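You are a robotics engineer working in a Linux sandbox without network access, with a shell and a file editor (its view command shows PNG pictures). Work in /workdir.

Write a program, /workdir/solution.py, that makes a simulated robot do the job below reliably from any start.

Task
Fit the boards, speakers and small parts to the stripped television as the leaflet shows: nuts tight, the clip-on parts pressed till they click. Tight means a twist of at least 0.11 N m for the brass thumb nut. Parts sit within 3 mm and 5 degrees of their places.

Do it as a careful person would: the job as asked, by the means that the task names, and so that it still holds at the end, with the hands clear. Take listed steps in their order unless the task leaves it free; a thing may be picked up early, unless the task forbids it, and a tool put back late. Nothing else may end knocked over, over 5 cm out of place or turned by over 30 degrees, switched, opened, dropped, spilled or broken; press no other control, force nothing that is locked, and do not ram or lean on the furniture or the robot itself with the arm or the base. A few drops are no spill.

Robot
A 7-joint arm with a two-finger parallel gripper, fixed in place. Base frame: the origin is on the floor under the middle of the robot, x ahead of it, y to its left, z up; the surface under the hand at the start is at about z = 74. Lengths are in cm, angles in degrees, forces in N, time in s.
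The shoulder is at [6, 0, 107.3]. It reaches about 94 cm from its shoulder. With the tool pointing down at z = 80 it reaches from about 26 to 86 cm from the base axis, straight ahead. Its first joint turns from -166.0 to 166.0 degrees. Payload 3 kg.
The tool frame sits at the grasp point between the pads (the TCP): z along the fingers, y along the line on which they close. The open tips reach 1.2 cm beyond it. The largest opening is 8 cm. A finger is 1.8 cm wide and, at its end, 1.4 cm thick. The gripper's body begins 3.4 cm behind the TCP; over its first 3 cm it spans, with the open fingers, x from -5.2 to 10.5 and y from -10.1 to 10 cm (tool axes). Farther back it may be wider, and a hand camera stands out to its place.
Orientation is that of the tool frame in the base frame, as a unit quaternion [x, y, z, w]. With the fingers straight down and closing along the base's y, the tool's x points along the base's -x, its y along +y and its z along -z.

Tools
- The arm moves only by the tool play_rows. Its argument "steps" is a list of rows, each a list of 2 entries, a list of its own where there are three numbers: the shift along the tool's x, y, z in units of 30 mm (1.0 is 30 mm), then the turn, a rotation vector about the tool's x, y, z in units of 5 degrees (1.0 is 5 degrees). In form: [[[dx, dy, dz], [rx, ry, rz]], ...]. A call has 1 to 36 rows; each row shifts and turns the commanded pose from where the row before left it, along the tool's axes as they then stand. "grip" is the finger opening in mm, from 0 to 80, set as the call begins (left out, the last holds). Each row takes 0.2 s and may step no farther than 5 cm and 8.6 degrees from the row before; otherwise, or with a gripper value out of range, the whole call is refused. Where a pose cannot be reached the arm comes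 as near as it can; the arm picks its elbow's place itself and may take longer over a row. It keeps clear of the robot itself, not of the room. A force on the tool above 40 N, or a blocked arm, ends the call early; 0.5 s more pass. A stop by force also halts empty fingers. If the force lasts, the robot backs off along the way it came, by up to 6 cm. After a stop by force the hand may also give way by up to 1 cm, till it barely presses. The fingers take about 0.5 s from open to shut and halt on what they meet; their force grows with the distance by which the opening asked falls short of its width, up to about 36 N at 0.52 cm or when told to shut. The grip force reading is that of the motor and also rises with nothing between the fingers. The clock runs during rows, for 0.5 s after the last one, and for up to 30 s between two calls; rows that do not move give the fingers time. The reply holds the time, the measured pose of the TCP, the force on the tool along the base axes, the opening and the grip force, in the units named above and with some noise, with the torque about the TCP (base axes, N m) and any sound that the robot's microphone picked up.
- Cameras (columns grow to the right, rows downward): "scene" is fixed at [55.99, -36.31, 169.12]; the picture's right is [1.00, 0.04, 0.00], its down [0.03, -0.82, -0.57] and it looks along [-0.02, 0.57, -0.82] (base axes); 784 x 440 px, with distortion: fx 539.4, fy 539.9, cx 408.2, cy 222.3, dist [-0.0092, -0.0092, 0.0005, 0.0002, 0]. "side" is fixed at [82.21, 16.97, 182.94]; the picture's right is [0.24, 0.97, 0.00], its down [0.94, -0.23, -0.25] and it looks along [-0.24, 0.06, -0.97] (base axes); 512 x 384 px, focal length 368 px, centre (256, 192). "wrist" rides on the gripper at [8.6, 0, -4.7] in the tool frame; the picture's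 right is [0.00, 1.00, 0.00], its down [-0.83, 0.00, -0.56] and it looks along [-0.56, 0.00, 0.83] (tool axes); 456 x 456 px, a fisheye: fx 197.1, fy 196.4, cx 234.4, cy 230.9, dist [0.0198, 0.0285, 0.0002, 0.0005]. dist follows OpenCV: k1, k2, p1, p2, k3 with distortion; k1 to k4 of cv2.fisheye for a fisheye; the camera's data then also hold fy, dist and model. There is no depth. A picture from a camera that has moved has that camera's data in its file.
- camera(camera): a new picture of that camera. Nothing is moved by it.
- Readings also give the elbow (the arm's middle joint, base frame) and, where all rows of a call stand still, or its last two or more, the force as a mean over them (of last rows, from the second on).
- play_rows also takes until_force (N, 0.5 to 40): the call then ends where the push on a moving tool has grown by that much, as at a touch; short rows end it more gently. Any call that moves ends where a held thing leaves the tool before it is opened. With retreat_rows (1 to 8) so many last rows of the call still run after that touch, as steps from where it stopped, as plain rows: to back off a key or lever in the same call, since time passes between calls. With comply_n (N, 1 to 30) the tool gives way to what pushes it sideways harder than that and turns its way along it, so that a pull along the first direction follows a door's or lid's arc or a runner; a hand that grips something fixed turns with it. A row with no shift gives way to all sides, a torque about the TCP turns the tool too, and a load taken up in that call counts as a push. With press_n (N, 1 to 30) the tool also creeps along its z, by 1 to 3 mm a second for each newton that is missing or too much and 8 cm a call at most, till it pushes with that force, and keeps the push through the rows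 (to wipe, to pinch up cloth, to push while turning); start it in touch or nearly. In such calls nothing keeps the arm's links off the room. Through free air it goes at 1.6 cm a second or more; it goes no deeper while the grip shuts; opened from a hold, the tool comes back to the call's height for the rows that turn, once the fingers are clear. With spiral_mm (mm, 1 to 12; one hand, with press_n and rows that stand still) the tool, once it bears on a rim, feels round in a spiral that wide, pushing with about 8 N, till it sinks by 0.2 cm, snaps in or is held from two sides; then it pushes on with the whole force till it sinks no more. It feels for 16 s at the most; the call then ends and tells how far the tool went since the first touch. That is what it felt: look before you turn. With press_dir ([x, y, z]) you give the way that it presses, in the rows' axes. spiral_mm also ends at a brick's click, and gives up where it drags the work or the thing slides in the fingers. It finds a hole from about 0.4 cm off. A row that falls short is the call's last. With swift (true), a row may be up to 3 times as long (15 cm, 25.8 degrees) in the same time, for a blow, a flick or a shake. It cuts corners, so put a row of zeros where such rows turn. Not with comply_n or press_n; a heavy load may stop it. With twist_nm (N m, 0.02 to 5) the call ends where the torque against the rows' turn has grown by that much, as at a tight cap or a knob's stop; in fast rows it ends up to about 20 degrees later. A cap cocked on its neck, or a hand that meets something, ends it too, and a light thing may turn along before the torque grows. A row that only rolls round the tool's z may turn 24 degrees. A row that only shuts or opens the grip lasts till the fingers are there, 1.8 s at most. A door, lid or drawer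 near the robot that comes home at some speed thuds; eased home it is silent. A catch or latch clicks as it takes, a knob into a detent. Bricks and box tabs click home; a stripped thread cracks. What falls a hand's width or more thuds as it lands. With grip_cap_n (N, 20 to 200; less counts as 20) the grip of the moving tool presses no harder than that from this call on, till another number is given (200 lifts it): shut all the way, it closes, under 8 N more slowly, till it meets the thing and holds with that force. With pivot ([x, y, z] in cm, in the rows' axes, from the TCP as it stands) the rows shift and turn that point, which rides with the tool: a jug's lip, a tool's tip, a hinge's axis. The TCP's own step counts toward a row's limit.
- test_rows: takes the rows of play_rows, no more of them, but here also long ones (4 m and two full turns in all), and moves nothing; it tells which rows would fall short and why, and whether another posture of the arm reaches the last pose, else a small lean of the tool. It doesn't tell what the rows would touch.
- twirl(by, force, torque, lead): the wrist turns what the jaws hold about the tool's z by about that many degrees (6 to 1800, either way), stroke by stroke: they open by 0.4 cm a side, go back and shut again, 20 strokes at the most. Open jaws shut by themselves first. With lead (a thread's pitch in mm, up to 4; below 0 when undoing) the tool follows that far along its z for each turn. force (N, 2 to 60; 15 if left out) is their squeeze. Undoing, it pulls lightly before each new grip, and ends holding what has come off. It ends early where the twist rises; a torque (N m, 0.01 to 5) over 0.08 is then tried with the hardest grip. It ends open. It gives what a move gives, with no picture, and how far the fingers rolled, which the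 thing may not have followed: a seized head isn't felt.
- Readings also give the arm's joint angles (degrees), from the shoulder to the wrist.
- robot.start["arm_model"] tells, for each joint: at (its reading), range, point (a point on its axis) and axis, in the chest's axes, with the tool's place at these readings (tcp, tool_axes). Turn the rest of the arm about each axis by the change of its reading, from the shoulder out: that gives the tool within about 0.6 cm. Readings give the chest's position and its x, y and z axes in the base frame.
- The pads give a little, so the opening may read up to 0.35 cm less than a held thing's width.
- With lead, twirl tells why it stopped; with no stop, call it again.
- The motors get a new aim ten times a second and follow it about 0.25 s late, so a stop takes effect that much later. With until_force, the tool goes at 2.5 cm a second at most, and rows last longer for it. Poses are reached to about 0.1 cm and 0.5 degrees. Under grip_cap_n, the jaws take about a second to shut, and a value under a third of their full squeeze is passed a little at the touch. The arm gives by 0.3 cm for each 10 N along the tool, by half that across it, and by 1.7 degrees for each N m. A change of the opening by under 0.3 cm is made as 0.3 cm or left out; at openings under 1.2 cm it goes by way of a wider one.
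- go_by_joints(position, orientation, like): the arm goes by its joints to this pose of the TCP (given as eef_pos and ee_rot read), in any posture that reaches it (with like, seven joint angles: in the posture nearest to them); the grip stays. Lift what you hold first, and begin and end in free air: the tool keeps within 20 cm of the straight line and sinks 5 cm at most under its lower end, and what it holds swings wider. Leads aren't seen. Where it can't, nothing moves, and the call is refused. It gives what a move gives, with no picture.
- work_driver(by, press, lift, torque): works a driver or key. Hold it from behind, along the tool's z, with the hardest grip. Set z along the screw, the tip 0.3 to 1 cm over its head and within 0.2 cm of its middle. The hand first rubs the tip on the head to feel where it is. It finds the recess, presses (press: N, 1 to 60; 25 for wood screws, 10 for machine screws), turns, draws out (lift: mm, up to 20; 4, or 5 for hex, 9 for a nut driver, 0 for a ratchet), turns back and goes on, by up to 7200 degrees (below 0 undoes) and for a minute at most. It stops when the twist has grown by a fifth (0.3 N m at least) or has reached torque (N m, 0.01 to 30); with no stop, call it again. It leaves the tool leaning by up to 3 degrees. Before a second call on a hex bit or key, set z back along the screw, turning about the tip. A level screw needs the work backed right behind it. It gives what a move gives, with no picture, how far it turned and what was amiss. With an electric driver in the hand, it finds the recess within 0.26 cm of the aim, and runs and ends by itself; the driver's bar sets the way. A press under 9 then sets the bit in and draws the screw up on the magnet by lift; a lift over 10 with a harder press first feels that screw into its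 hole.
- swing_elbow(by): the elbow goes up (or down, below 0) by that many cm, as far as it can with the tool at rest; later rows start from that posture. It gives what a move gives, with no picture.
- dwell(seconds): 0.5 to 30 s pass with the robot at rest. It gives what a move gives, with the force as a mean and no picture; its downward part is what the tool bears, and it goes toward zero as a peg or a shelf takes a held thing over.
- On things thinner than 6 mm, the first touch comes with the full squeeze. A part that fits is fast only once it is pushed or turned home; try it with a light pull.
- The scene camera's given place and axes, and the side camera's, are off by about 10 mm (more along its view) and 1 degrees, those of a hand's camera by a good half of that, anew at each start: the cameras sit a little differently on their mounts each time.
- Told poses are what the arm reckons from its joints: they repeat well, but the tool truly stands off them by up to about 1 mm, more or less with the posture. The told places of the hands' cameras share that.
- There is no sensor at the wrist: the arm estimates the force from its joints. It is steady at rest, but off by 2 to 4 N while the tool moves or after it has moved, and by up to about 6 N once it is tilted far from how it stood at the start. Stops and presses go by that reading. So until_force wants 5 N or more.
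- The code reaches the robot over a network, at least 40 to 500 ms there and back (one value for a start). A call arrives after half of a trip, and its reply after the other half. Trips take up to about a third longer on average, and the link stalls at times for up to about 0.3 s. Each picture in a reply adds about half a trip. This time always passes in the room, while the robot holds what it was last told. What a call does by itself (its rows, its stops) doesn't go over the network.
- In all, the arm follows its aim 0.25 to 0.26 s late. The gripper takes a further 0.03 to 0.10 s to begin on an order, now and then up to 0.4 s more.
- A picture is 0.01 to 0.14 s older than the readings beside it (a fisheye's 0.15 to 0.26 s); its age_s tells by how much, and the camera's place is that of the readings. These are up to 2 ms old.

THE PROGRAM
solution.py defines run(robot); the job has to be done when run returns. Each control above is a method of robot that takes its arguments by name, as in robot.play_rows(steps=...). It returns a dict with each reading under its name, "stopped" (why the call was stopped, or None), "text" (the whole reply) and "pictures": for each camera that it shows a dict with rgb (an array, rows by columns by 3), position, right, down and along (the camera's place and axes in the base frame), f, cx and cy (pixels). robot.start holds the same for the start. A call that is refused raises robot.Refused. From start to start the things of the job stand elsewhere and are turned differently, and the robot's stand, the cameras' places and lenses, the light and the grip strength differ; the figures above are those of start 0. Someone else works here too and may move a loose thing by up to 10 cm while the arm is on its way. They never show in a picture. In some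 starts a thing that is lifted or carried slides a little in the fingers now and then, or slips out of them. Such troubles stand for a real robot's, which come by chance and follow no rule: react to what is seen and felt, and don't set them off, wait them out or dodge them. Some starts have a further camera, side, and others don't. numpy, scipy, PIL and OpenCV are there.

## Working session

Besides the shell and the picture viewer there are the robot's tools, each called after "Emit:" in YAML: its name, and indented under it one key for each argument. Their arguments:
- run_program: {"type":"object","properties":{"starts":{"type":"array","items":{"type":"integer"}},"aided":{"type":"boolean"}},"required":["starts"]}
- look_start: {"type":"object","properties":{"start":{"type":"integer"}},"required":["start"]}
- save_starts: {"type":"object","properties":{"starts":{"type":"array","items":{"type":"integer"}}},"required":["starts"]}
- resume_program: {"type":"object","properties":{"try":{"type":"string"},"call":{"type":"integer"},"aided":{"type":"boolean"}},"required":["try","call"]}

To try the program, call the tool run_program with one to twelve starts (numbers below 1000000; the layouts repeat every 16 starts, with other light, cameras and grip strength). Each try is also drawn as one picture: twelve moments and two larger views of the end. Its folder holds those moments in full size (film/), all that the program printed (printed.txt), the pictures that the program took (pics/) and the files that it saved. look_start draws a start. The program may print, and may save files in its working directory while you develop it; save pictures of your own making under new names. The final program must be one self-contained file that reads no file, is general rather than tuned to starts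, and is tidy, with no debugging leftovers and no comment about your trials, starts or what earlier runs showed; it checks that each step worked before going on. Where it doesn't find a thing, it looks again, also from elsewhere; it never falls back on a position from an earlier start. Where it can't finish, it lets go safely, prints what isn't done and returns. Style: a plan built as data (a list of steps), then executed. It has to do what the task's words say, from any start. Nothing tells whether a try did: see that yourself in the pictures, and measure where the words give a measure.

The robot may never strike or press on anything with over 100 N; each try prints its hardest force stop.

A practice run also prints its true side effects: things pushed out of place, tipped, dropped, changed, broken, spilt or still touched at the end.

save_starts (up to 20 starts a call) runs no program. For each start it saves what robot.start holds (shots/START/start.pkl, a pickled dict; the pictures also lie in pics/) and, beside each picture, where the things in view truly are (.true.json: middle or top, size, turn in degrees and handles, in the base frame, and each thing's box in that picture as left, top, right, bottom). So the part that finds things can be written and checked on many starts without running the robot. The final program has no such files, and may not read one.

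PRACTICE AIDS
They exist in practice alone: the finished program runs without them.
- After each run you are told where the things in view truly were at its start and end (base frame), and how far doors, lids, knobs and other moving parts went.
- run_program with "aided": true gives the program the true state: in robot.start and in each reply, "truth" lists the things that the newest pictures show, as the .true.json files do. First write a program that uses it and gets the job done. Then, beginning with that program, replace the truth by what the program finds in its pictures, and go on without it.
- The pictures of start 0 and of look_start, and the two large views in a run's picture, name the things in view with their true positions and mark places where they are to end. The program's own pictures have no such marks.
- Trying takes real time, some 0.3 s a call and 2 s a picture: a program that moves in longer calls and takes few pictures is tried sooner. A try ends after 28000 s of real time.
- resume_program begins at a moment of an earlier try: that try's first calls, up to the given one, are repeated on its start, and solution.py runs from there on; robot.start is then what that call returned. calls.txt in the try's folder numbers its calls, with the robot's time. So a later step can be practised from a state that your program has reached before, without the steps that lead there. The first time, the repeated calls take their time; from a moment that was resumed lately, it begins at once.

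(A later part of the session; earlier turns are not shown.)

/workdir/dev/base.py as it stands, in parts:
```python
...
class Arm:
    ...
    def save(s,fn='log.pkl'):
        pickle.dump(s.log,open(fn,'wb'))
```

View /workdir/v/a.png

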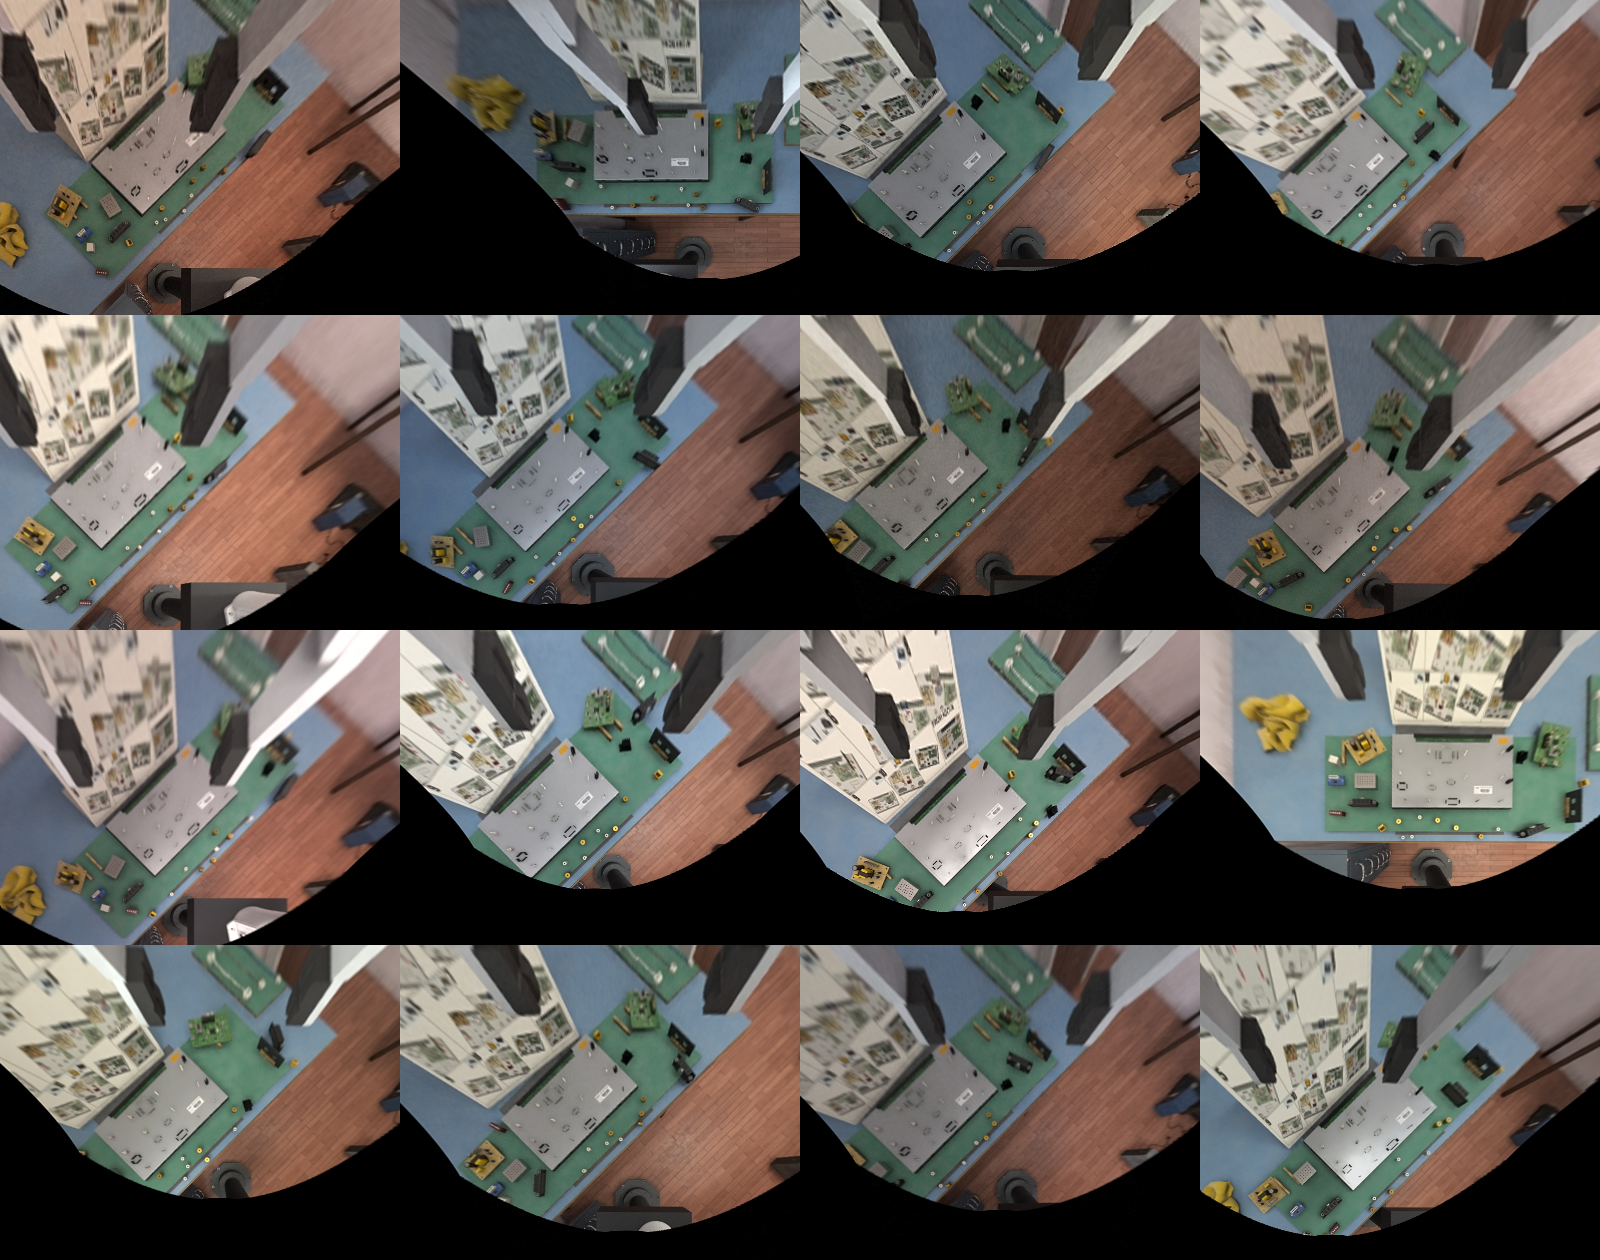

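```bash
cd /workdir; cat > dev/m0_core.py <<'E'
"""Refit the stripped television as its leaflet shows.

Everything is found with the wrist camera by fitting simple solid models to its pictures.
Lengths are in cm and poses are 4 x 4 matrices in the robot's base frame unless said otherwise.
"""
import itertools
import math

import cv2
import numpy as np
from scipy.spatial.transform import Rotation

X, Y, Z = np.eye(3)


class Trouble(Exception):
    """A step did not come off; the message says how."""


# ---------------------------------------------------------------- geometry

def unit(v):
    v = np.asarray(v, float)
    return v / (np.linalg.norm(v, axis=-1, keepdims=True) + 1e-12)


def turn(axis, degrees):
    return Rotation.from_rotvec(np.asarray(axis, float) * math.radians(degrees)).as_matrix()


def pose(place=(0, 0, 0), axes=None):
    T = np.eye(4)
    T[:3, 3] = place
    if axes is not None:
        T[:3, :3] = axes
    return T


def inverse(T):
    return pose(-T[:3, :3].T @ T[:3, 3], T[:3, :3].T)


def apply(T, points):
    return np.asarray(points, float) @ T[:3, :3].T + T[:3, 3]


def shifted(T, by):
    return pose(T[:3, 3] + by, T[:3, :3])


def raised(T, by):
    return shifted(T, Z * by)


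def twist(six):
    """The pose for a shift and a rotation vector."""
    return pose(six[:3], Rotation.from_rotvec(six[3:6]).as_matrix())


def gap(A, B):
    """Distance and angle (degrees) between two poses."""
    cosine = (np.trace(A[:3, :3].T @ B[:3, :3]) - 1) / 2
    return np.linalg.norm(A[:3, 3] - B[:3, 3]), math.degrees(math.acos(np.clip(cosine, -1, 1)))


def angle(a, b):
    return math.degrees(math.acos(np.clip(unit(a) @ unit(b), -1, 1)))


def swing(a, b):
    """The smallest rotation that takes direction a to direction b, as a rotation vector."""
    return unit(np.cross(a, b)) * math.radians(angle(a, b))


def heading(v):
    return math.degrees(math.atan2(v[1], v[0]))


def downward(yaw):
    """Axes of the tool pointing down with its x (the camera's side) along a heading."""
    return turn(Z, yaw) @ np.diag([1.0, -1.0, -1.0])


# ---------------------------------------------------------------- pictures

class View:
    """A picture of the wrist camera. `told` is its told pose, `tool` the TCP's pose then."""

    def __init__(self, picture, tool, opening, mount):
        self.rgb = np.asarray(picture["rgb"])
        u, _, vt = np.linalg.svd(np.array([picture[k] for k in ("right", "down", "along")]).T)
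        self.told = pose(picture["position"], u @ vt)
        self.tool, self.opening = tool, opening
        self.focal = np.array([picture["f"], picture.get("fy", picture["f"])])
        self.centre = np.array([picture["cx"], picture["cy"]])
        self.bend = np.array(picture.get("dist", (0, 0, 0, 0)), float)[:4]
        self.correct(mount)

    def correct(self, mount):
        """Apply the calibration: shift and turn of the camera, scale and shift of its picture."""
        self.T = self.told @ twist(mount)
        self.eye = self.T[:3, 3]
        self.f = self.focal * (1 + mount[6])
        self.c = self.centre + mount[7:9]

    def stretch(self, theta):
        t2, k = theta * theta, self.bend
        return 1 + t2 * (k[0] + t2 * (k[1] + t2 * (k[2] + t2 * k[3])))

    def project(self, points):
        q = (points - self.eye) @ self.T[:3, :3]
        r = np.hypot(q[..., 0], q[..., 1]) + 1e-9
        theta = np.minimum(np.arctan2(r, q[..., 2]), 1.5)
        return q[..., :2] * (theta * self.stretch(theta) / r)[..., None] * self.f + self.c

    def rays(self, pixels):
        m = (np.asarray(pixels, float) - self.c) / self.f
        bent = np.hypot(m[..., 0], m[..., 1]) + 1e-9
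        theta = bent
        for _ in range(10):
            theta = bent / self.stretch(theta)
        q = np.concatenate([m * (np.sin(theta) / bent)[..., None], np.cos(theta)[..., None]], -1)
        return q @ self.T[:3, :3].T


def sample(image, pixels):
    """Bilinear lookup of an image at an array of pixel positions."""
    flat = np.asarray(pixels, np.float32).reshape(-1, 2)
    count, width = len(flat), 512
    padded = np.zeros((count // width + 1, width, 2), np.float32)
    padded.reshape(-1, 2)[:count] = flat
    out = cv2.remap(image, padded, None, cv2.INTER_LINEAR)
    return out.reshape(-1, *image.shape[2:])[:count].reshape(*pixels.shape[:-1], *image.shape[2:])


def plane_grid(T, x0, x1, y0, y1, step):
    """Points of a regular grid on the xy plane of T; rows run along y."""
    xs, ys = np.meshgrid(np.arange(x0, x1, step), np.arange(y0, y1, step))
    return apply(T, np.stack([xs, ys, np.zeros_like(xs)], -1))


E
cat > dev/m1_arm.py <<'E'
# ---------------------------------------------------------------- the arm

STILL = [[0, 0, 0], [0, 0, 0]]
ROLL_RANGE = (72.0, 378.0)   # headings of the tool's x, counted from straight outward, that joint 7 allows


class Arm:
    """Moves the tool through poses and keeps the latest readings."""

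    def __init__(self, robot):
        self.robot = robot
        model = robot.start["arm_model"]
        self.shoulder = np.array(robot.start["chest position"]) + model["point"][1]
        self.mount = np.zeros(9)
        self.read(robot.start)
        self.aim = self.tool.copy()

    def read(self, reply):
        self.reply = reply
        self.tool = pose(reply["eef_pos"], Rotation.from_quat(reply["ee_rot"]).as_matrix())
        self.opening = reply["gripper_width"]
        self.force = np.array(reply["contact_force"])
        return reply

    def split(self, T):
        """A pose as place, lean from straight down, and roll counted from straight outward."""
        lean = swing(-Z, T[:3, 2])
        x = Rotation.from_rotvec(-lean).apply(T[:3, 0])
        roll = (heading(x) - heading(T[:3, 3] - self.shoulder) - 45) % 360 + 45
        return np.concatenate([T[:3, 3], lean, [roll]])

    def join(self, s):
        yaw = s[6] + heading(s[:3] - self.shoulder)
        return pose(s[:3], Rotation.from_rotvec(s[3:6]).as_matrix() @ downward(yaw))

    def between(self, A, B, step, degrees, eased=False):
        """Poses along the straight way from A to B, rolling the way that joint 7 allows."""
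        a, b = self.split(A), self.split(B)
        if gap(A, B)[1] < 25:
            b[6] = a[6] + (b[6] - a[6] + 180) % 360 - 180
        ends = [self.join(a + (b - a) * t) for t in np.linspace(0, 1, 5)]
        swept = 4 * max(gap(P, Q)[1] for P, Q in zip(ends, ends[1:]))
        count = max(gap(A, B)[0] / step, swept / degrees) * (1.5 if eased else 1)
        shares = np.linspace(0, 1, max(1, math.ceil(count)) + 1)[1:]
        if eased:
            shares = shares * shares * (3 - 2 * shares)
        return [self.join(a + (b - a) * t) for t in shares]

    def rows(self, poses, step, degrees, eased=False, pause=0):
        rows, last = [], self.aim
        for goal in poses:
            rows += [STILL] * (pause if rows else 0)
            for T in self.between(last, goal, step, degrees, eased):
                D = inverse(last) @ T
                spin = Rotation.from_matrix(D[:3, :3]).as_rotvec(degrees=True)
                rows.append([(D[:3, 3] / 3).tolist(), (spin / 5).tolist()])
                last = T
        return rows

    def can(self, *poses):
        """Whether the arm gets through these poses from where it is."""
        rows = self.rows(poses, 14, 28)
        return len(rows) <= 36 and "would fall short" not in self.robot.test_rows(steps=rows)

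    def go(self, *poses, step=4.5, degrees=8.0, eased=False, rest=0, **options):
        """Move through poses; False if the move was stopped or fell short."""
        rows = self.rows(poses, step, degrees, eased, pause=1) + [STILL] * rest
        for at in range(0, len(rows), 36):
            reply = self.read(self.robot.play_rows(steps=rows[at:at + 36], **options))
            if reply["stopped"]:
                break
        distance, off = gap(self.tool, poses[-1]) if poses else (0, 0)
        if reply["stopped"] or distance > 0.8 or off > 3:
            self.aim = self.tool.copy()
            return False
        if poses:
            self.aim = poses[-1].copy()
        return True

    def look(self):
        picture = self.robot.camera(camera="wrist")["pictures"]["wrist"]
        return View(picture, self.tool.copy(), self.opening, self.mount)


E
cat > dev/m3_find.py <<'E'
def spot_chassis(views):
    """Rough pose of the chassis, as a grey rectangle with green mat on three sides, and a score."""
    step, reach = 1.0, 120
    grid = plane_grid(pose(Z * 76.8), -reach, reach, -reach, reach, step)
    green, grey, seen = np.zeros((3, *grid.shape[:2]), np.float32)
    for view in views:
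        pixels = view.project(grid)
        usable = (np.linalg.norm(pixels - view.c, axis=-1) < 215) & (pixels[..., 1] < 295)
        r, g, b = np.moveaxis(np.log(sample(view.rgb, pixels) + 6.0), -1, 0)
        green += usable * (g - np.maximum(r, b) > 0.07)
        grey += usable * (g - np.maximum(r, b) < 0.05) * (abs(b - r) < 0.22)
        seen += usable
    contrast = (green - grey) / np.maximum(seen, 1)
    best = (-1, None)
    for yaw in range(0, 360, 3):
        u, v, _ = np.moveaxis(plane_grid(pose(axes=turn(Z, -yaw)), -32, 33, -32, 33, step), -1, 0)
        inside = (abs(u) < 20.6) & (abs(v) < 12.2) & ~((abs(u) < 14) & (abs(v) < 6))
        around = (abs(u) < 26) & (v > -18) & (v < 11) & ((abs(u) > 21.2) | (v < -12.8))
        kernel = around / around.sum() - inside / inside.sum()
        score = cv2.filter2D(contrast, -1, kernel.astype(np.float32), borderType=cv2.BORDER_CONSTANT)
        at = np.unravel_index(score.argmax(), score.shape)
        if score[at] > best[0]:
            best = (float(score[at]), pose(grid[at], turn(Z, yaw)))
    return best
E
cat > dev/t.py <<'E'
import sys,glob,pickle,time
src=''.join(open(f).read() for f in sorted(glob.glob('/workdir/dev/m[0-9]*_*.py')))
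exec(compile(src,'/workdir/v/all.py','exec')); open('/workdir/v/all.py','w').write(src)
from PIL import Image
np.set_printoptions(precision=3,suppress=True,linewidth=170)
def gam(I,g=.6): return (255*(np.clip(I,0,255)/255.)**g).astype(np.uint8)
def grid(I,n,fn='/workdir/v/a.png'):
    I=list(I)
    while len(I)%n: I.append(np.zeros_like(I[0]))
    Image.fromarray(np.vstack([np.hstack(I[i:i+n]) for i in range(0,len(I),n)])).save(fn)
E
python3 - <<'E'
exec(open('/workdir/dev/t.py').read())
for s in range(16):
    d=pickle.load(open(f'shots/{s}/start.pkl','rb'))
    v=View(d['pictures']['wrist'],None,8,np.zeros(9))
    t=time.time(); sc,T=spot_chassis([v]); print(s,round(sc,2),T[:3,3],round(heading(T[:3,0])),round(time.time()-t,2))
E
```

```text
0 1.15 [57.  34.  76.8] -48 0.38
1 1.45 [58.   1.  76.8] -90 0.45
2 1.66 [50.  41.  76.8] -45 0.39
3 1.31 [50.  41.  76.8] -45 0.43
4 1.32 [51.  49.  76.8] -45 0.45
5 1.74 [51.  40.  76.8] -45 0.43
6 1.58 [51.  47.  76.8] -48 0.39
7 1.54 [43.  40.  76.8] -48 0.44
8 1.45 [47.  30.  76.8] -45 0.43
9 1.46 [47.  37.  76.8] -45 0.42
10 1.69 [44.  34.  76.8] -45 0.43
11 1.84 [60.   2.  76.8] -90 0.42
12 1.42 [52.  33.  76.8] -45 0.45
13 1.73 [55.  31.  76.8] -45 0.39
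14 1.64 [54.  44.  76.8] -45 0.41
15 1.63 [47.  31.  76.8] -48 0.42
```

```bash
cd /workdir; cat > dev/x_rec.py <<'E'
import pickle, time
class Recorder:
    "development only: keeps pictures and truth"
    def __init__(s,robot):
        s.r=robot; s.start=robot.start; s.Refused=robot.Refused; s.pics=[]; s.truth={}; s.tag=''; s.last=robot.start; s.times={}
    def __getattr__(s,name):
        f=getattr(s.r,name)
        def call(**kw):
            t=time.time(); d=f(**kw); a=s.times.setdefault(name,[0,0]); a[0]+=1; a[1]+=time.time()-t
            if 'eef_pos' in d: s.last=d
            if name=='camera':
                p=dict(d['pictures'][kw['camera']]); p['rgb']=np.asarray(p['rgb'])
                s.pics.append(dict(tag=s.tag,pic=p,pos=s.last['eef_pos'],rot=s.last['ee_rot'],w=s.last['gripper_width'],t=s.last['t'],truth=d.get('truth')))
            return d
        return call
    def save(s,**kw):
        pickle.dump(dict(pics=s.pics,**kw),open('log.pkl','wb')); print({k:(v[0],round(v[1])) for k,v in s.times.items()})
E
cat > dev/e5.py <<'E'
def run(robot):
    t0=time.time()
    R=Recorder(robot); A=Arm(R)
    _,TV=spot_chassis([View(robot.start['pictures']['wrist'],A.tool,8,A.mount)])
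    def over(u,v,h,yaw=0,tilt=(0,0,0),tag=''):
        ax=downward(-90+yaw); T=TV@pose(np.array([u,v,h-4.7])-8.6*ax[:,0],ax@Rotation.from_rotvec(tilt,degrees=True).as_matrix())
        if not A.can(T): print(tag,'no reach'); return
        ok=A.go(T,step=8,degrees=15,swift=True,rest=6); R.tag=tag
        if not ok: print(tag,A.reply['stopped'],gap(A.tool,T))
        return A.look()
    v=over(0,-18,32,tag='top'); sc,TV=spot_chassis([v])
    for u in (-38,-19,0,19,38): over(u,-18,22,tag=f'sur{u}')
    over(0,-4,20,yaw=-80,tag='cal0')
    over(0,-12,20,tilt=(25,0,0),tag='cal1')
    over(0,-12,20,tilt=(-25,0,0),tag='cal2')
    over(0,-8,20,tilt=(0,25,0),tag='cal3')
    over(0,-4,20,yaw=80,tag='cal4')
    over(-11,-7,12,tag='cal5')
    over(11,-7,12,tag='cal6')
    T=TV@pose((9,-5.5,3),downward(-90))
    A.go(raised(T,3),T,grip=0,rest=6); R.tag='shut'; A.look()
    f0=A.force
    A.go(raised(T,-2.5),step=.12,until_force=6); print('touch',A.reply['stopped'],A.tool[:3,3],A.force-f0)
    A.read(R.dwell(seconds=1)); print(A.tool[:3,3],A.force-f0); z=A.tool[2,3]
    A.go(raised(T,5),grip=80)
    R.save(TV=TV,z=z); print(time.time()-t0)
E
cat dev/m[0-9]_*.py dev/x_rec.py dev/e5.py > solution.py
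```

```text
(no output)
```

Emit:
run_program:
  starts: [0,1,2,3,4,5,6,7]
  aided: true

```text
start 0: the program ran to its end; ended at 53 s after 44 calls; force stops 0; side effects: none; picture: runs/007_start0/film.png
truly, at the start (base frame, cm): nylon spacer middle [36.7, 24.8, 74.6], turned 81.0 degrees; nylon spacer middle [33.1, 31.8, 75.4], turned -127.0 degrees; nylon spacer middle [41.6, 22.8, 75.4], turned -68.0 degrees; nylon spacer middle [32.1, 34.9, 75.4], turned 172.0 degrees; green main board middle [85.7, 17.1, 76.8], turned -87.0 degrees; blue timing board middle [27.7, 60.2, 76.3], turned -45.0 degrees; brass thumb nut middle [37.1, 33.1, 75.5], turned -71.0 degrees; brass thumb nut middle [46.8, 22.2, 75.5], turned 22.0 degrees; brass thumb nut middle [51.2, 10.2, 74.7], turned 68.0 degrees; brass thumb nut middle [51.6, 18.5, 75.5], turned 4.0 degrees; black heat sink middle [84.3, -5.6, 75.3], turned 11.0 degrees; brown supply board middle [37.5, 67.2, 77.1], turned -32.0 degrees; tin shield middle [37.5, 51.0, 75.8], turned 32.0 degrees; small speaker middle [29.1, 48.1, 76.0], turned -45.0 degrees; small speaker middle [59.5, -0.8, 75.3], turned 144.0 degrees; white mains inlet middle [23.3, 57.8, 75.7], turned 179.0 degrees
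truly, at the end (base frame, cm): nylon spacer middle [36.7, 24.8, 74.6], turned 81.0 degrees; nylon spacer middle [33.1, 31.8, 75.4], turned -127.0 degrees; nylon spacer middle [41.6, 22.8, 75.4], turned -68.0 degrees; nylon spacer middle [32.1, 34.9, 75.4], turned 172.0 degrees; green main board middle [85.7, 17.1, 76.8], turned -87.0 degrees; blue timing board middle [27.7, 60.2, 76.3], turned -45.0 degrees; brass thumb nut middle [37.1, 33.1, 75.5], turned -71.0 degrees; brass thumb nut middle [46.8, 22.2, 75.5], turned 22.0 degrees; brass thumb nut middle [51.2, 10.2, 74.7], turned 68.0 degrees; brass thumb nut middle [51.6, 18.5, 75.5], turned 4.0 degrees; black heat sink middle [84.3, -5.6, 75.3], turned 11.0 degrees; brown supply board middle [37.5, 67.2, 77.1], turned -32.0 degrees; tin shield middle [37.5, 51.0, 75.8], turned 32.0 degrees; small speaker middle [29.1, 48.1, 76.0], turned -45.0 degrees; small speaker middle [59.5, -0.8, 75.3], turned 144.0 degrees; white mains inlet middle [23.3, 57.8, 75.7], turned 179.0 degrees
touch stopped in row 21: the force on the tool changed by as much as was asked; the commanded pose now lies on the row's line, as far along as the tool got [60.44 23.71 77.62] [ 0.4 -0.3  1.2]
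[60.45 23.7  77.63] [ 0.8 -0.4  0.8]
{'test_rows': (13, 4), 'play_rows': (16, 29), 'camera': (14, 20), 'dwell': (1, 3)}
57.57241868972778

start 1: the program ran to its end; ended at 48 s after 44 calls; force stops 0; side effects: none; picture: runs/007_start1/film.png
truly, at the start (base frame, cm): nylon spacer middle [38.1, 18.3, 74.6], turned -81.0 degrees; nylon spacer middle [45.6, 21.6, 75.4], turned 172.0 degrees; nylon spacer middle [38.9, -10.2, 74.6], turned -150.0 degrees; nylon spacer middle [44.6, -7.9, 75.4], turned 156.0 degrees; green main board middle [72.2, -33.4, 76.5], turned -169.0 degrees; blue timing board middle [57.2, 43.0, 76.3], turned -90.0 degrees; brass thumb nut middle [38.9, 10.5, 74.7], turned -133.0 degrees; brass thumb nut middle [41.3, 2.9, 75.5], turned 47.0 degrees; brass thumb nut middle [37.9, -15.6, 74.7], turned -22.0 degrees; brass thumb nut middle [42.7, -13.2, 75.5], turned 84.0 degrees; black heat sink middle [56.0, -31.8, 75.6], turned 79.0 degrees; brown supply board middle [67.1, 42.7, 76.8], turned -172.0 degrees; tin shield middle [65.2, 29.3, 75.8], turned 157.0 degrees; small speaker middle [53.0, 33.5, 76.0], turned -94.0 degrees; small speaker middle [39.0, -31.9, 75.9], turned -113.0 degrees; white mains inlet middle [46.8, 32.2, 75.7], turned 151.0 degrees
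truly, at the end (base frame, cm): nylon spacer middle [38.1, 18.3, 74.6], turned -81.0 degrees; nylon spacer middle [45.6, 21.6, 75.4], turned 172.0 degrees; nylon spacer middle [38.9, -10.2, 74.6], turned -150.0 degrees; nylon spacer middle [44.6, -7.9, 75.4], turned 156.0 degrees; green main board middle [72.2, -33.4, 76.5], turned -169.0 degrees; blue timing board middle [57.2, 43.0, 76.3], turned -90.0 degrees; brass thumb nut middle [38.9, 10.5, 74.7], turned -133.0 degrees; brass thumb nut middle [41.3, 2.9, 75.5], turned 47.0 degrees; brass thumb nut middle [37.9, -15.6, 74.7], turned -22.0 degrees; brass thumb nut middle [42.7, -13.2, 75.5], turned 84.0 degrees; black heat sink middle [56.0, -31.8, 75.6], turned 79.0 degrees; brown supply board middle [67.1, 42.7, 76.8], turned -172.0 degrees; tin shield middle [65.2, 29.3, 75.8], turned 157.0 degrees; small speaker middle [53.0, 33.5, 76.0], turned -94.0 degrees; small speaker middle [39.0, -31.9, 75.9], turned -113.0 degrees; white mains inlet middle [46.8, 32.2, 75.7], turned 151.0 degrees
touch stopped in row 21: the force on the tool changed by as much as was asked; the commanded pose now lies on the row's line, as far along as the tool got [54.47 -7.   77.62] [0.4 0.9 0.3]
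[54.48 -6.99 77.62] [ 0.8  0.9 -0.7]
{'test_rows': (13, 3), 'play_rows': (16, 28), 'camera': (14, 19), 'dwell': (1, 2)}
53.648229122161865

start 2: the program ran to its end; ended at 60 s after 44 calls; force stops 0; side effects: none; picture: runs/007_start2/film.png
truly, at the start (base frame, cm): nylon spacer middle [29.2, 35.6, 75.4], turned 41.0 degrees; nylon spacer middle [22.8, 37.9, 74.6], turned -48.0 degrees; nylon spacer middle [36.1, 25.7, 74.6], turned 28.0 degrees; nylon spacer middle [32.5, 27.7, 74.6], turned 9.0 degrees; green main board middle [85.5, 16.3, 76.2], turned -129.0 degrees; blue timing board middle [20.6, 67.3, 76.3], turned -45.0 degrees; brass thumb nut middle [39.8, 30.3, 75.5], turned 71.0 degrees; brass thumb nut middle [47.9, 22.7, 75.5], turned 122.0 degrees; brass thumb nut middle [34.6, 30.5, 75.5], turned 180.0 degrees; brass thumb nut middle [38.2, 23.2, 74.7], turned 73.0 degrees; black heat sink middle [75.2, 28.1, 75.6], turned -35.0 degrees; brown supply board middle [33.3, 72.9, 77.1], turned -138.0 degrees; tin shield middle [27.7, 59.5, 75.8], turned -45.0 degrees; small speaker middle [22.0, 55.2, 76.0], turned -45.0 degrees; small speaker middle [55.3, 4.4, 75.3], turned 148.0 degrees; white mains inlet middle [18.5, 61.5, 75.7], turned 47.0 degrees
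truly, at the end (base frame, cm): nylon spacer middle [29.2, 35.6, 75.4], turned 41.0 degrees; nylon spacer middle [22.8, 37.9, 74.6], turned -48.0 degrees; nylon spacer middle [36.1, 25.7, 74.6], turned 28.0 degrees; nylon spacer middle [32.5, 27.7, 74.6], turned 9.0 degrees; green main board middle [85.5, 16.3, 76.2], turned -129.0 degrees; blue timing board middle [20.6, 67.3, 76.3], turned -45.0 degrees; brass thumb nut middle [39.8, 30.3, 75.5], turned 71.0 degrees; brass thumb nut middle [47.9, 22.7, 75.5], turned 122.0 degrees; brass thumb nut middle [34.6, 30.5, 75.5], turned 180.0 degrees; brass thumb nut middle [38.2, 23.2, 74.7], turned 73.0 degrees; black heat sink middle [75.2, 28.1, 75.6], turned -35.0 degrees; brown supply board middle [33.3, 72.9, 77.1], turned -138.0 degrees; tin shield middle [27.7, 59.5, 75.8], turned -45.0 degrees; small speaker middle [22.0, 55.2, 76.0], turned -45.0 degrees; small speaker middle [55.3, 4.4, 75.3], turned 148.0 degrees; white mains inlet middle [18.5, 61.5, 75.7], turned 47.0 degrees
touch stopped in row 21: the force on the tool changed by as much as was asked; the commanded pose now lies on the row's line, as far along as the tool got [52.47 30.83 77.63] [0.7 0.4 0.7]
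[52.48 30.83 77.63] [ 1.2  0.5 -0.2]
{'test_rows': (13, 5), 'play_rows': (16, 32), 'camera': (14, 22), 'dwell': (1, 2)}
63.174622535705566

start 3: the program ran to its end; ended at 47 s after 44 calls; force stops 0; side effects: none; picture: runs/007_start3/film.png
truly, at the start (base frame, cm): nylon spacer middle [38.1, 31.3, 75.4], turned -107.0 degrees; nylon spacer middle [38.5, 22.6, 74.6], turned 29.0 degrees; nylon spacer middle [34.9, 34.6, 75.4], turned 76.0 degrees; nylon spacer middle [29.9, 32.2, 74.6], turned -143.0 degrees; green main board middle [87.8, 17.6, 76.4], turned 161.0 degrees; blue timing board middle [20.6, 67.3, 76.3], turned -45.0 degrees; brass thumb nut middle [24.9, 42.1, 75.5], turned -151.0 degrees; brass thumb nut middle [41.2, 19.4, 74.7], turned -126.0 degrees; brass thumb nut middle [46.1, 19.0, 75.5], turned -27.0 degrees; brass thumb nut middle [53.8, 16.3, 75.5], turned 0.0 degrees; black heat sink middle [57.0, 8.1, 75.6], turned -122.0 degrees; brown supply board middle [37.2, 68.7, 76.8], turned -62.0 degrees; tin shield middle [28.6, 60.5, 75.8], turned -81.0 degrees; small speaker middle [22.0, 55.2, 76.0], turned -45.0 degrees; small speaker middle [65.4, 12.4, 76.0], turned -45.0 degrees; white mains inlet middle [16.0, 61.4, 75.7], turned -45.0 degrees
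truly, at the end (base frame, cm): nylon spacer middle [38.1, 31.3, 75.4], turned -107.0 degrees; nylon spacer middle [38.5, 22.6, 74.6], turned 29.0 degrees; nylon spacer middle [34.9, 34.6, 75.4], turned 76.0 degrees; nylon spacer middle [29.9, 32.2, 74.6], turned -143.0 degrees; green main board middle [87.8, 17.6, 76.4], turned 161.0 degrees; blue timing board middle [20.6, 67.3, 76.3], turned -45.0 degrees; brass thumb nut middle [24.9, 42.1, 75.5], turned -151.0 degrees; brass thumb nut middle [41.2, 19.4, 74.7], turned -126.0 degrees; brass thumb nut middle [46.1, 19.0, 75.5], turned -27.0 degrees; brass thumb nut middle [53.8, 16.3, 75.5], turned 0.0 degrees; black heat sink middle [57.0, 8.1, 75.6], turned -122.0 degrees; brown supply board middle [37.2, 68.7, 76.8], turned -62.0 degrees; tin shield middle [28.6, 60.5, 75.8], turned -81.0 degrees; small speaker middle [22.0, 55.2, 76.0], turned -45.0 degrees; small speaker middle [65.4, 12.4, 76.0], turned -45.0 degrees; white mains inlet middle [16.0, 61.4, 75.7], turned -45.0 degrees
touch stopped in row 21: the force on the tool changed by as much as was asked; the commanded pose now lies on the row's line, as far along as the tool got [53.5  29.8  77.64] [-0.8  0.1  0. ]
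[53.5  29.8  77.64] [-0.6  0.4 -0.1]
{'test_rows': (13, 3), 'play_rows': (16, 27), 'camera': (14, 19), 'dwell': (1, 2)}
51.77156066894531

start 4: the program ran to its end; ended at 55 s after 44 calls; force stops 0; side effects: none; picture: runs/007_start4/film.png
truly, at the start (base frame, cm): nylon spacer middle [27.9, 45.0, 75.4], turned 20.0 degrees; nylon spacer middle [34.4, 33.6, 74.6], turned -39.0 degrees; nylon spacer middle [28.7, 40.5, 74.6], turned -46.0 degrees; nylon spacer middle [40.2, 36.2, 75.4], turned 92.0 degrees; green main board middle [88.4, 28.8, 76.3], turned 36.0 degrees; blue timing board middle [20.6, 74.4, 76.3], turned -45.0 degrees; brass thumb nut middle [41.8, 30.1, 75.5], turned -148.0 degrees; brass thumb nut middle [52.6, 23.2, 75.5], turned -43.0 degrees; brass thumb nut middle [46.9, 22.0, 74.7], turned -98.0 degrees; brass thumb nut middle [42.7, 24.9, 74.7], turned -61.0 degrees; black heat sink middle [68.2, 22.1, 75.6], turned 43.0 degrees; brown supply board middle [32.2, 77.4, 77.1], turned 56.0 degrees; tin shield middle [27.7, 66.6, 75.8], turned -45.0 degrees; small speaker middle [11.6, 69.7, 76.0], turned 127.0 degrees; small speaker middle [54.6, 13.8, 75.5], turned 133.0 degrees; white mains inlet middle [17.9, 69.6, 75.7], turned 134.0 degrees
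truly, at the end (base frame, cm): nylon spacer middle [27.9, 45.0, 75.4], turned 20.0 degrees; nylon spacer middle [34.4, 33.6, 74.6], turned -39.0 degrees; nylon spacer middle [28.7, 40.5, 74.6], turned -46.0 degrees; nylon spacer middle [40.2, 36.2, 75.4], turned 92.0 degrees; green main board middle [88.4, 28.8, 76.3], turned 36.0 degrees; blue timing board middle [20.6, 74.4, 76.3], turned -45.0 degrees; brass thumb nut middle [41.8, 30.1, 75.5], turned -148.0 degrees; brass thumb nut middle [52.6, 23.2, 75.5], turned -43.0 degrees; brass thumb nut middle [46.9, 22.0, 74.7], turned -98.0 degrees; brass thumb nut middle [42.7, 24.9, 74.7], turned -61.0 degrees; black heat sink middle [68.2, 22.1, 75.6], turned 43.0 degrees; brown supply board middle [32.2, 77.4, 77.1], turned 56.0 degrees; tin shield middle [27.7, 66.6, 75.8], turned -45.0 degrees; small speaker middle [11.6, 69.7, 76.0], turned 127.0 degrees; small speaker middle [54.6, 13.8, 75.5], turned 133.0 degrees; white mains inlet middle [17.9, 69.6, 75.7], turned 134.0 degrees
touch stopped in row 21: the force on the tool changed by as much as was asked; the commanded pose now lies on the row's line, as far along as the tool got [53.52 38.78 77.61] [0.4 0.6 0.8]
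[53.52 38.79 77.61] [0.7 0.8 0.6]
{'test_rows': (13, 4), 'play_rows': (16, 29), 'camera': (14, 19), 'dwell': (1, 2)}
55.96505260467529

start 5: the program ran to its end; ended at 52 s after 44 calls; force stops 0; side effects: none; picture: runs/007_start5/film.png
truly, at the start (base frame, cm): nylon spacer middle [26.9, 35.0, 74.6], turned -123.0 degrees; nylon spacer middle [23.2, 37.2, 74.6], turned 134.0 degrees; nylon spacer middle [40.0, 23.9, 75.4], turned -113.0 degrees; nylon spacer middle [25.7, 43.3, 75.4], turned 75.0 degrees; green main board middle [85.6, 14.1, 76.4], turned -67.0 degrees; blue timing board middle [20.6, 67.3, 76.3], turned -45.0 degrees; brass thumb nut middle [39.2, 30.2, 75.5], turned -177.0 degrees; brass thumb nut middle [31.7, 30.2, 74.7], turned -112.0 degrees; brass thumb nut middle [52.0, 14.4, 75.5], turned -2.0 degrees; brass thumb nut middle [36.7, 27.5, 75.5], turned -159.0 degrees; black heat sink middle [69.4, 22.8, 75.6], turned 50.0 degrees; brown supply board middle [27.2, 77.5, 76.4], turned -3.0 degrees; tin shield middle [32.7, 62.3, 75.8], turned -170.0 degrees; small speaker middle [22.0, 55.2, 76.0], turned -45.0 degrees; small speaker middle [60.5, 4.3, 76.0], turned -120.0 degrees; white mains inlet middle [19.2, 63.3, 75.7], turned 133.0 degrees
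truly, at the end (base frame, cm): nylon spacer middle [26.9, 35.0, 74.6], turned -123.0 degrees; nylon spacer middle [23.2, 37.2, 74.6], turned 134.0 degrees; nylon spacer middle [40.0, 23.9, 75.4], turned -113.0 degrees; nylon spacer middle [25.7, 43.3, 75.4], turned 75.0 degrees; green main board middle [85.6, 14.1, 76.4], turned -67.0 degrees; blue timing board middle [20.6, 67.3, 76.3], turned -45.0 degrees; brass thumb nut middle [39.2, 30.2, 75.5], turned -177.0 degrees; brass thumb nut middle [31.7, 30.2, 74.7], turned -112.0 degrees; brass thumb nut middle [52.0, 14.4, 75.5], turned -2.0 degrees; brass thumb nut middle [36.7, 27.5, 75.5], turned -159.0 degrees; black heat sink middle [69.4, 22.8, 75.6], turned 50.0 degrees; brown supply board middle [27.2, 77.5, 76.4], turned -3.0 degrees; tin shield middle [32.7, 62.3, 75.8], turned -170.0 degrees; small speaker middle [22.0, 55.2, 76.0], turned -45.0 degrees; small speaker middle [60.5, 4.3, 76.0], turned -120.0 degrees; white mains inlet middle [19.2, 63.3, 75.7], turned 133.0 degrees
touch stopped in row 21: the force on the tool changed by as much as was asked; the commanded pose now lies on the row's line, as far along as the tool got [53.46 29.82 77.63] [-0.8  0.5  1.7]
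[53.46 29.82 77.64] [-0.6  0.7  1.2]
{'test_rows': (13, 4), 'play_rows': (16, 27), 'camera': (14, 21), 'dwell': (1, 2)}
54.61692214012146

start 6: the program ran to its end; ended at 58 s after 44 calls; force stops 0; side effects: none; picture: runs/007_start6/film.png
truly, at the start (base frame, cm): nylon spacer middle [45.6, 30.2, 75.4], turned 137.0 degrees; nylon spacer middle [31.3, 46.5, 75.4], turned 160.0 degrees; nylon spacer middle [42.2, 26.1, 74.6], turned -17.0 degrees; nylon spacer middle [32.9, 42.9, 75.4], turned -148.0 degrees; green main board middle [85.1, 34.9, 76.2], turned 19.0 degrees; blue timing board middle [20.6, 74.4, 76.3], turned -45.0 degrees; brass thumb nut middle [47.7, 26.1, 75.5], turned 126.0 degrees; brass thumb nut middle [37.1, 31.6, 74.7], turned 130.0 degrees; brass thumb nut middle [33.4, 35.6, 74.7], turned 15.0 degrees; brass thumb nut middle [51.0, 20.4, 75.5], turned 91.0 degrees; black heat sink middle [73.6, 18.2, 75.6], turned 1.0 degrees; brown supply board middle [31.3, 77.9, 77.1], turned -45.0 degrees; tin shield middle [27.0, 69.3, 75.8], turned 141.0 degrees; small speaker middle [22.0, 62.3, 76.0], turned -45.0 degrees; small speaker middle [63.2, 10.6, 76.0], turned -33.0 degrees; white mains inlet middle [15.7, 72.1, 75.7], turned -49.0 degrees
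truly, at the end (base frame, cm): nylon spacer middle [45.6, 30.2, 75.4], turned 137.0 degrees; nylon spacer middle [31.3, 46.5, 75.4], turned 160.0 degrees; nylon spacer middle [42.2, 26.1, 74.6], turned -17.0 degrees; nylon spacer middle [32.9, 42.9, 75.4], turned -148.0 degrees; green main board middle [85.1, 34.9, 76.2], turned 19.0 degrees; blue timing board middle [20.6, 74.4, 76.3], turned -45.0 degrees; brass thumb nut middle [47.7, 26.1, 75.5], turned 126.0 degrees; brass thumb nut middle [37.1, 31.6, 74.7], turned 130.0 degrees; brass thumb nut middle [33.4, 35.6, 74.7], turned 15.0 degrees; brass thumb nut middle [51.0, 20.4, 75.5], turned 91.0 degrees; black heat sink middle [73.6, 18.2, 75.6], turned 1.0 degrees; brown supply board middle [31.3, 77.9, 77.1], turned -45.0 degrees; tin shield middle [27.0, 69.3, 75.8], turned 141.0 degrees; small speaker middle [22.0, 62.3, 76.0], turned -45.0 degrees; small speaker middle [63.2, 10.6, 76.0], turned -33.0 degrees; white mains inlet middle [15.7, 72.1, 75.7], turned -49.0 degrees
touch stopped in row 21: the force on the tool changed by as much as was asked; the commanded pose now lies on the row's line, as far along as the tool got [54.44 36.77 77.61] [ 0.8 -0.1  0.8]
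[54.44 36.77 77.61] [ 0.5 -0.3  0.8]
{'test_rows': (13, 5), 'play_rows': (16, 28), 'camera': (14, 20), 'dwell': (1, 2)}
56.340601682662964

start 7: the program ran to its end; ended at 55 s after 44 calls; force stops 0; side effects: none; picture: runs/007_start7/film.png
truly, at the start (base frame, cm): nylon spacer middle [33.1, 28.8, 75.4], turned -163.0 degrees; nylon spacer middle [29.9, 23.3, 74.6], turned 142.0 degrees; nylon spacer middle [20.2, 33.0, 74.6], turned 127.0 degrees; nylon spacer middle [24.6, 29.6, 74.6], turned -123.0 degrees; green main board middle [78.4, 25.6, 76.3], turned -17.0 degrees; blue timing board middle [13.6, 67.3, 76.3], turned -45.0 degrees; brass thumb nut middle [36.8, 17.1, 74.7], turned -27.0 degrees; brass thumb nut middle [18.1, 38.6, 75.5], turned -95.0 degrees; brass thumb nut middle [29.1, 29.8, 75.5], turned -34.0 degrees; brass thumb nut middle [35.7, 22.4, 75.5], turned 146.0 degrees; black heat sink middle [62.9, 23.3, 75.6], turned -20.0 degrees; brown supply board middle [29.2, 67.2, 76.7], turned 31.0 degrees; tin shield middle [18.5, 77.0, 75.8], turned -40.0 degrees; small speaker middle [18.3, 58.8, 76.0], turned -63.0 degrees; small speaker middle [50.6, 7.6, 76.0], turned 125.0 degrees; white mains inlet middle [16.8, 70.6, 75.7], turned -129.0 degrees
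truly, at the end (base frame, cm): nylon spacer middle [33.1, 28.8, 75.4], turned -163.0 degrees; nylon spacer middle [29.9, 23.3, 74.6], turned 142.0 degrees; nylon spacer middle [20.2, 33.0, 74.6], turned 127.0 degrees; nylon spacer middle [24.6, 29.6, 74.6], turned -123.0 degrees; green main board middle [78.4, 25.6, 76.3], turned -17.0 degrees; blue timing board middle [13.6, 67.3, 76.3], turned -45.0 degrees; brass thumb nut middle [36.8, 17.1, 74.7], turned -27.0 degrees; brass thumb nut middle [18.1, 38.6, 75.5], turned -95.0 degrees; brass thumb nut middle [29.1, 29.8, 75.5], turned -34.0 degrees; brass thumb nut middle [35.7, 22.4, 75.5], turned 146.0 degrees; black heat sink middle [62.9, 23.3, 75.6], turned -20.0 degrees; brown supply board middle [29.2, 67.2, 76.7], turned 31.0 degrees; tin shield middle [18.5, 77.0, 75.8], turned -40.0 degrees; small speaker middle [18.3, 58.8, 76.0], turned -63.0 degrees; small speaker middle [50.6, 7.6, 76.0], turned 125.0 degrees; white mains inlet middle [16.8, 70.6, 75.7], turned -129.0 degrees
touch stopped in row 21: the force on the tool changed by as much as was asked; the commanded pose now lies on the row's line, as far along as the tool got [46.45 29.75 77.66] [0.3 0.1 2.9]
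[46.45 29.75 77.66] [0.3 0.5 2.5]
{'test_rows': (13, 5), 'play_rows': (16, 29), 'camera': (14, 21), 'dwell': (1, 3)}
58.601282596588135
```

```bash
cd /workdir; ls runs
```

```text
002_start1
003_start0
004_start0
005_start0
006_start0
007_start0
007_start1
007_start2
007_start3
007_start4
007_start5
007_start6
007_start7
```

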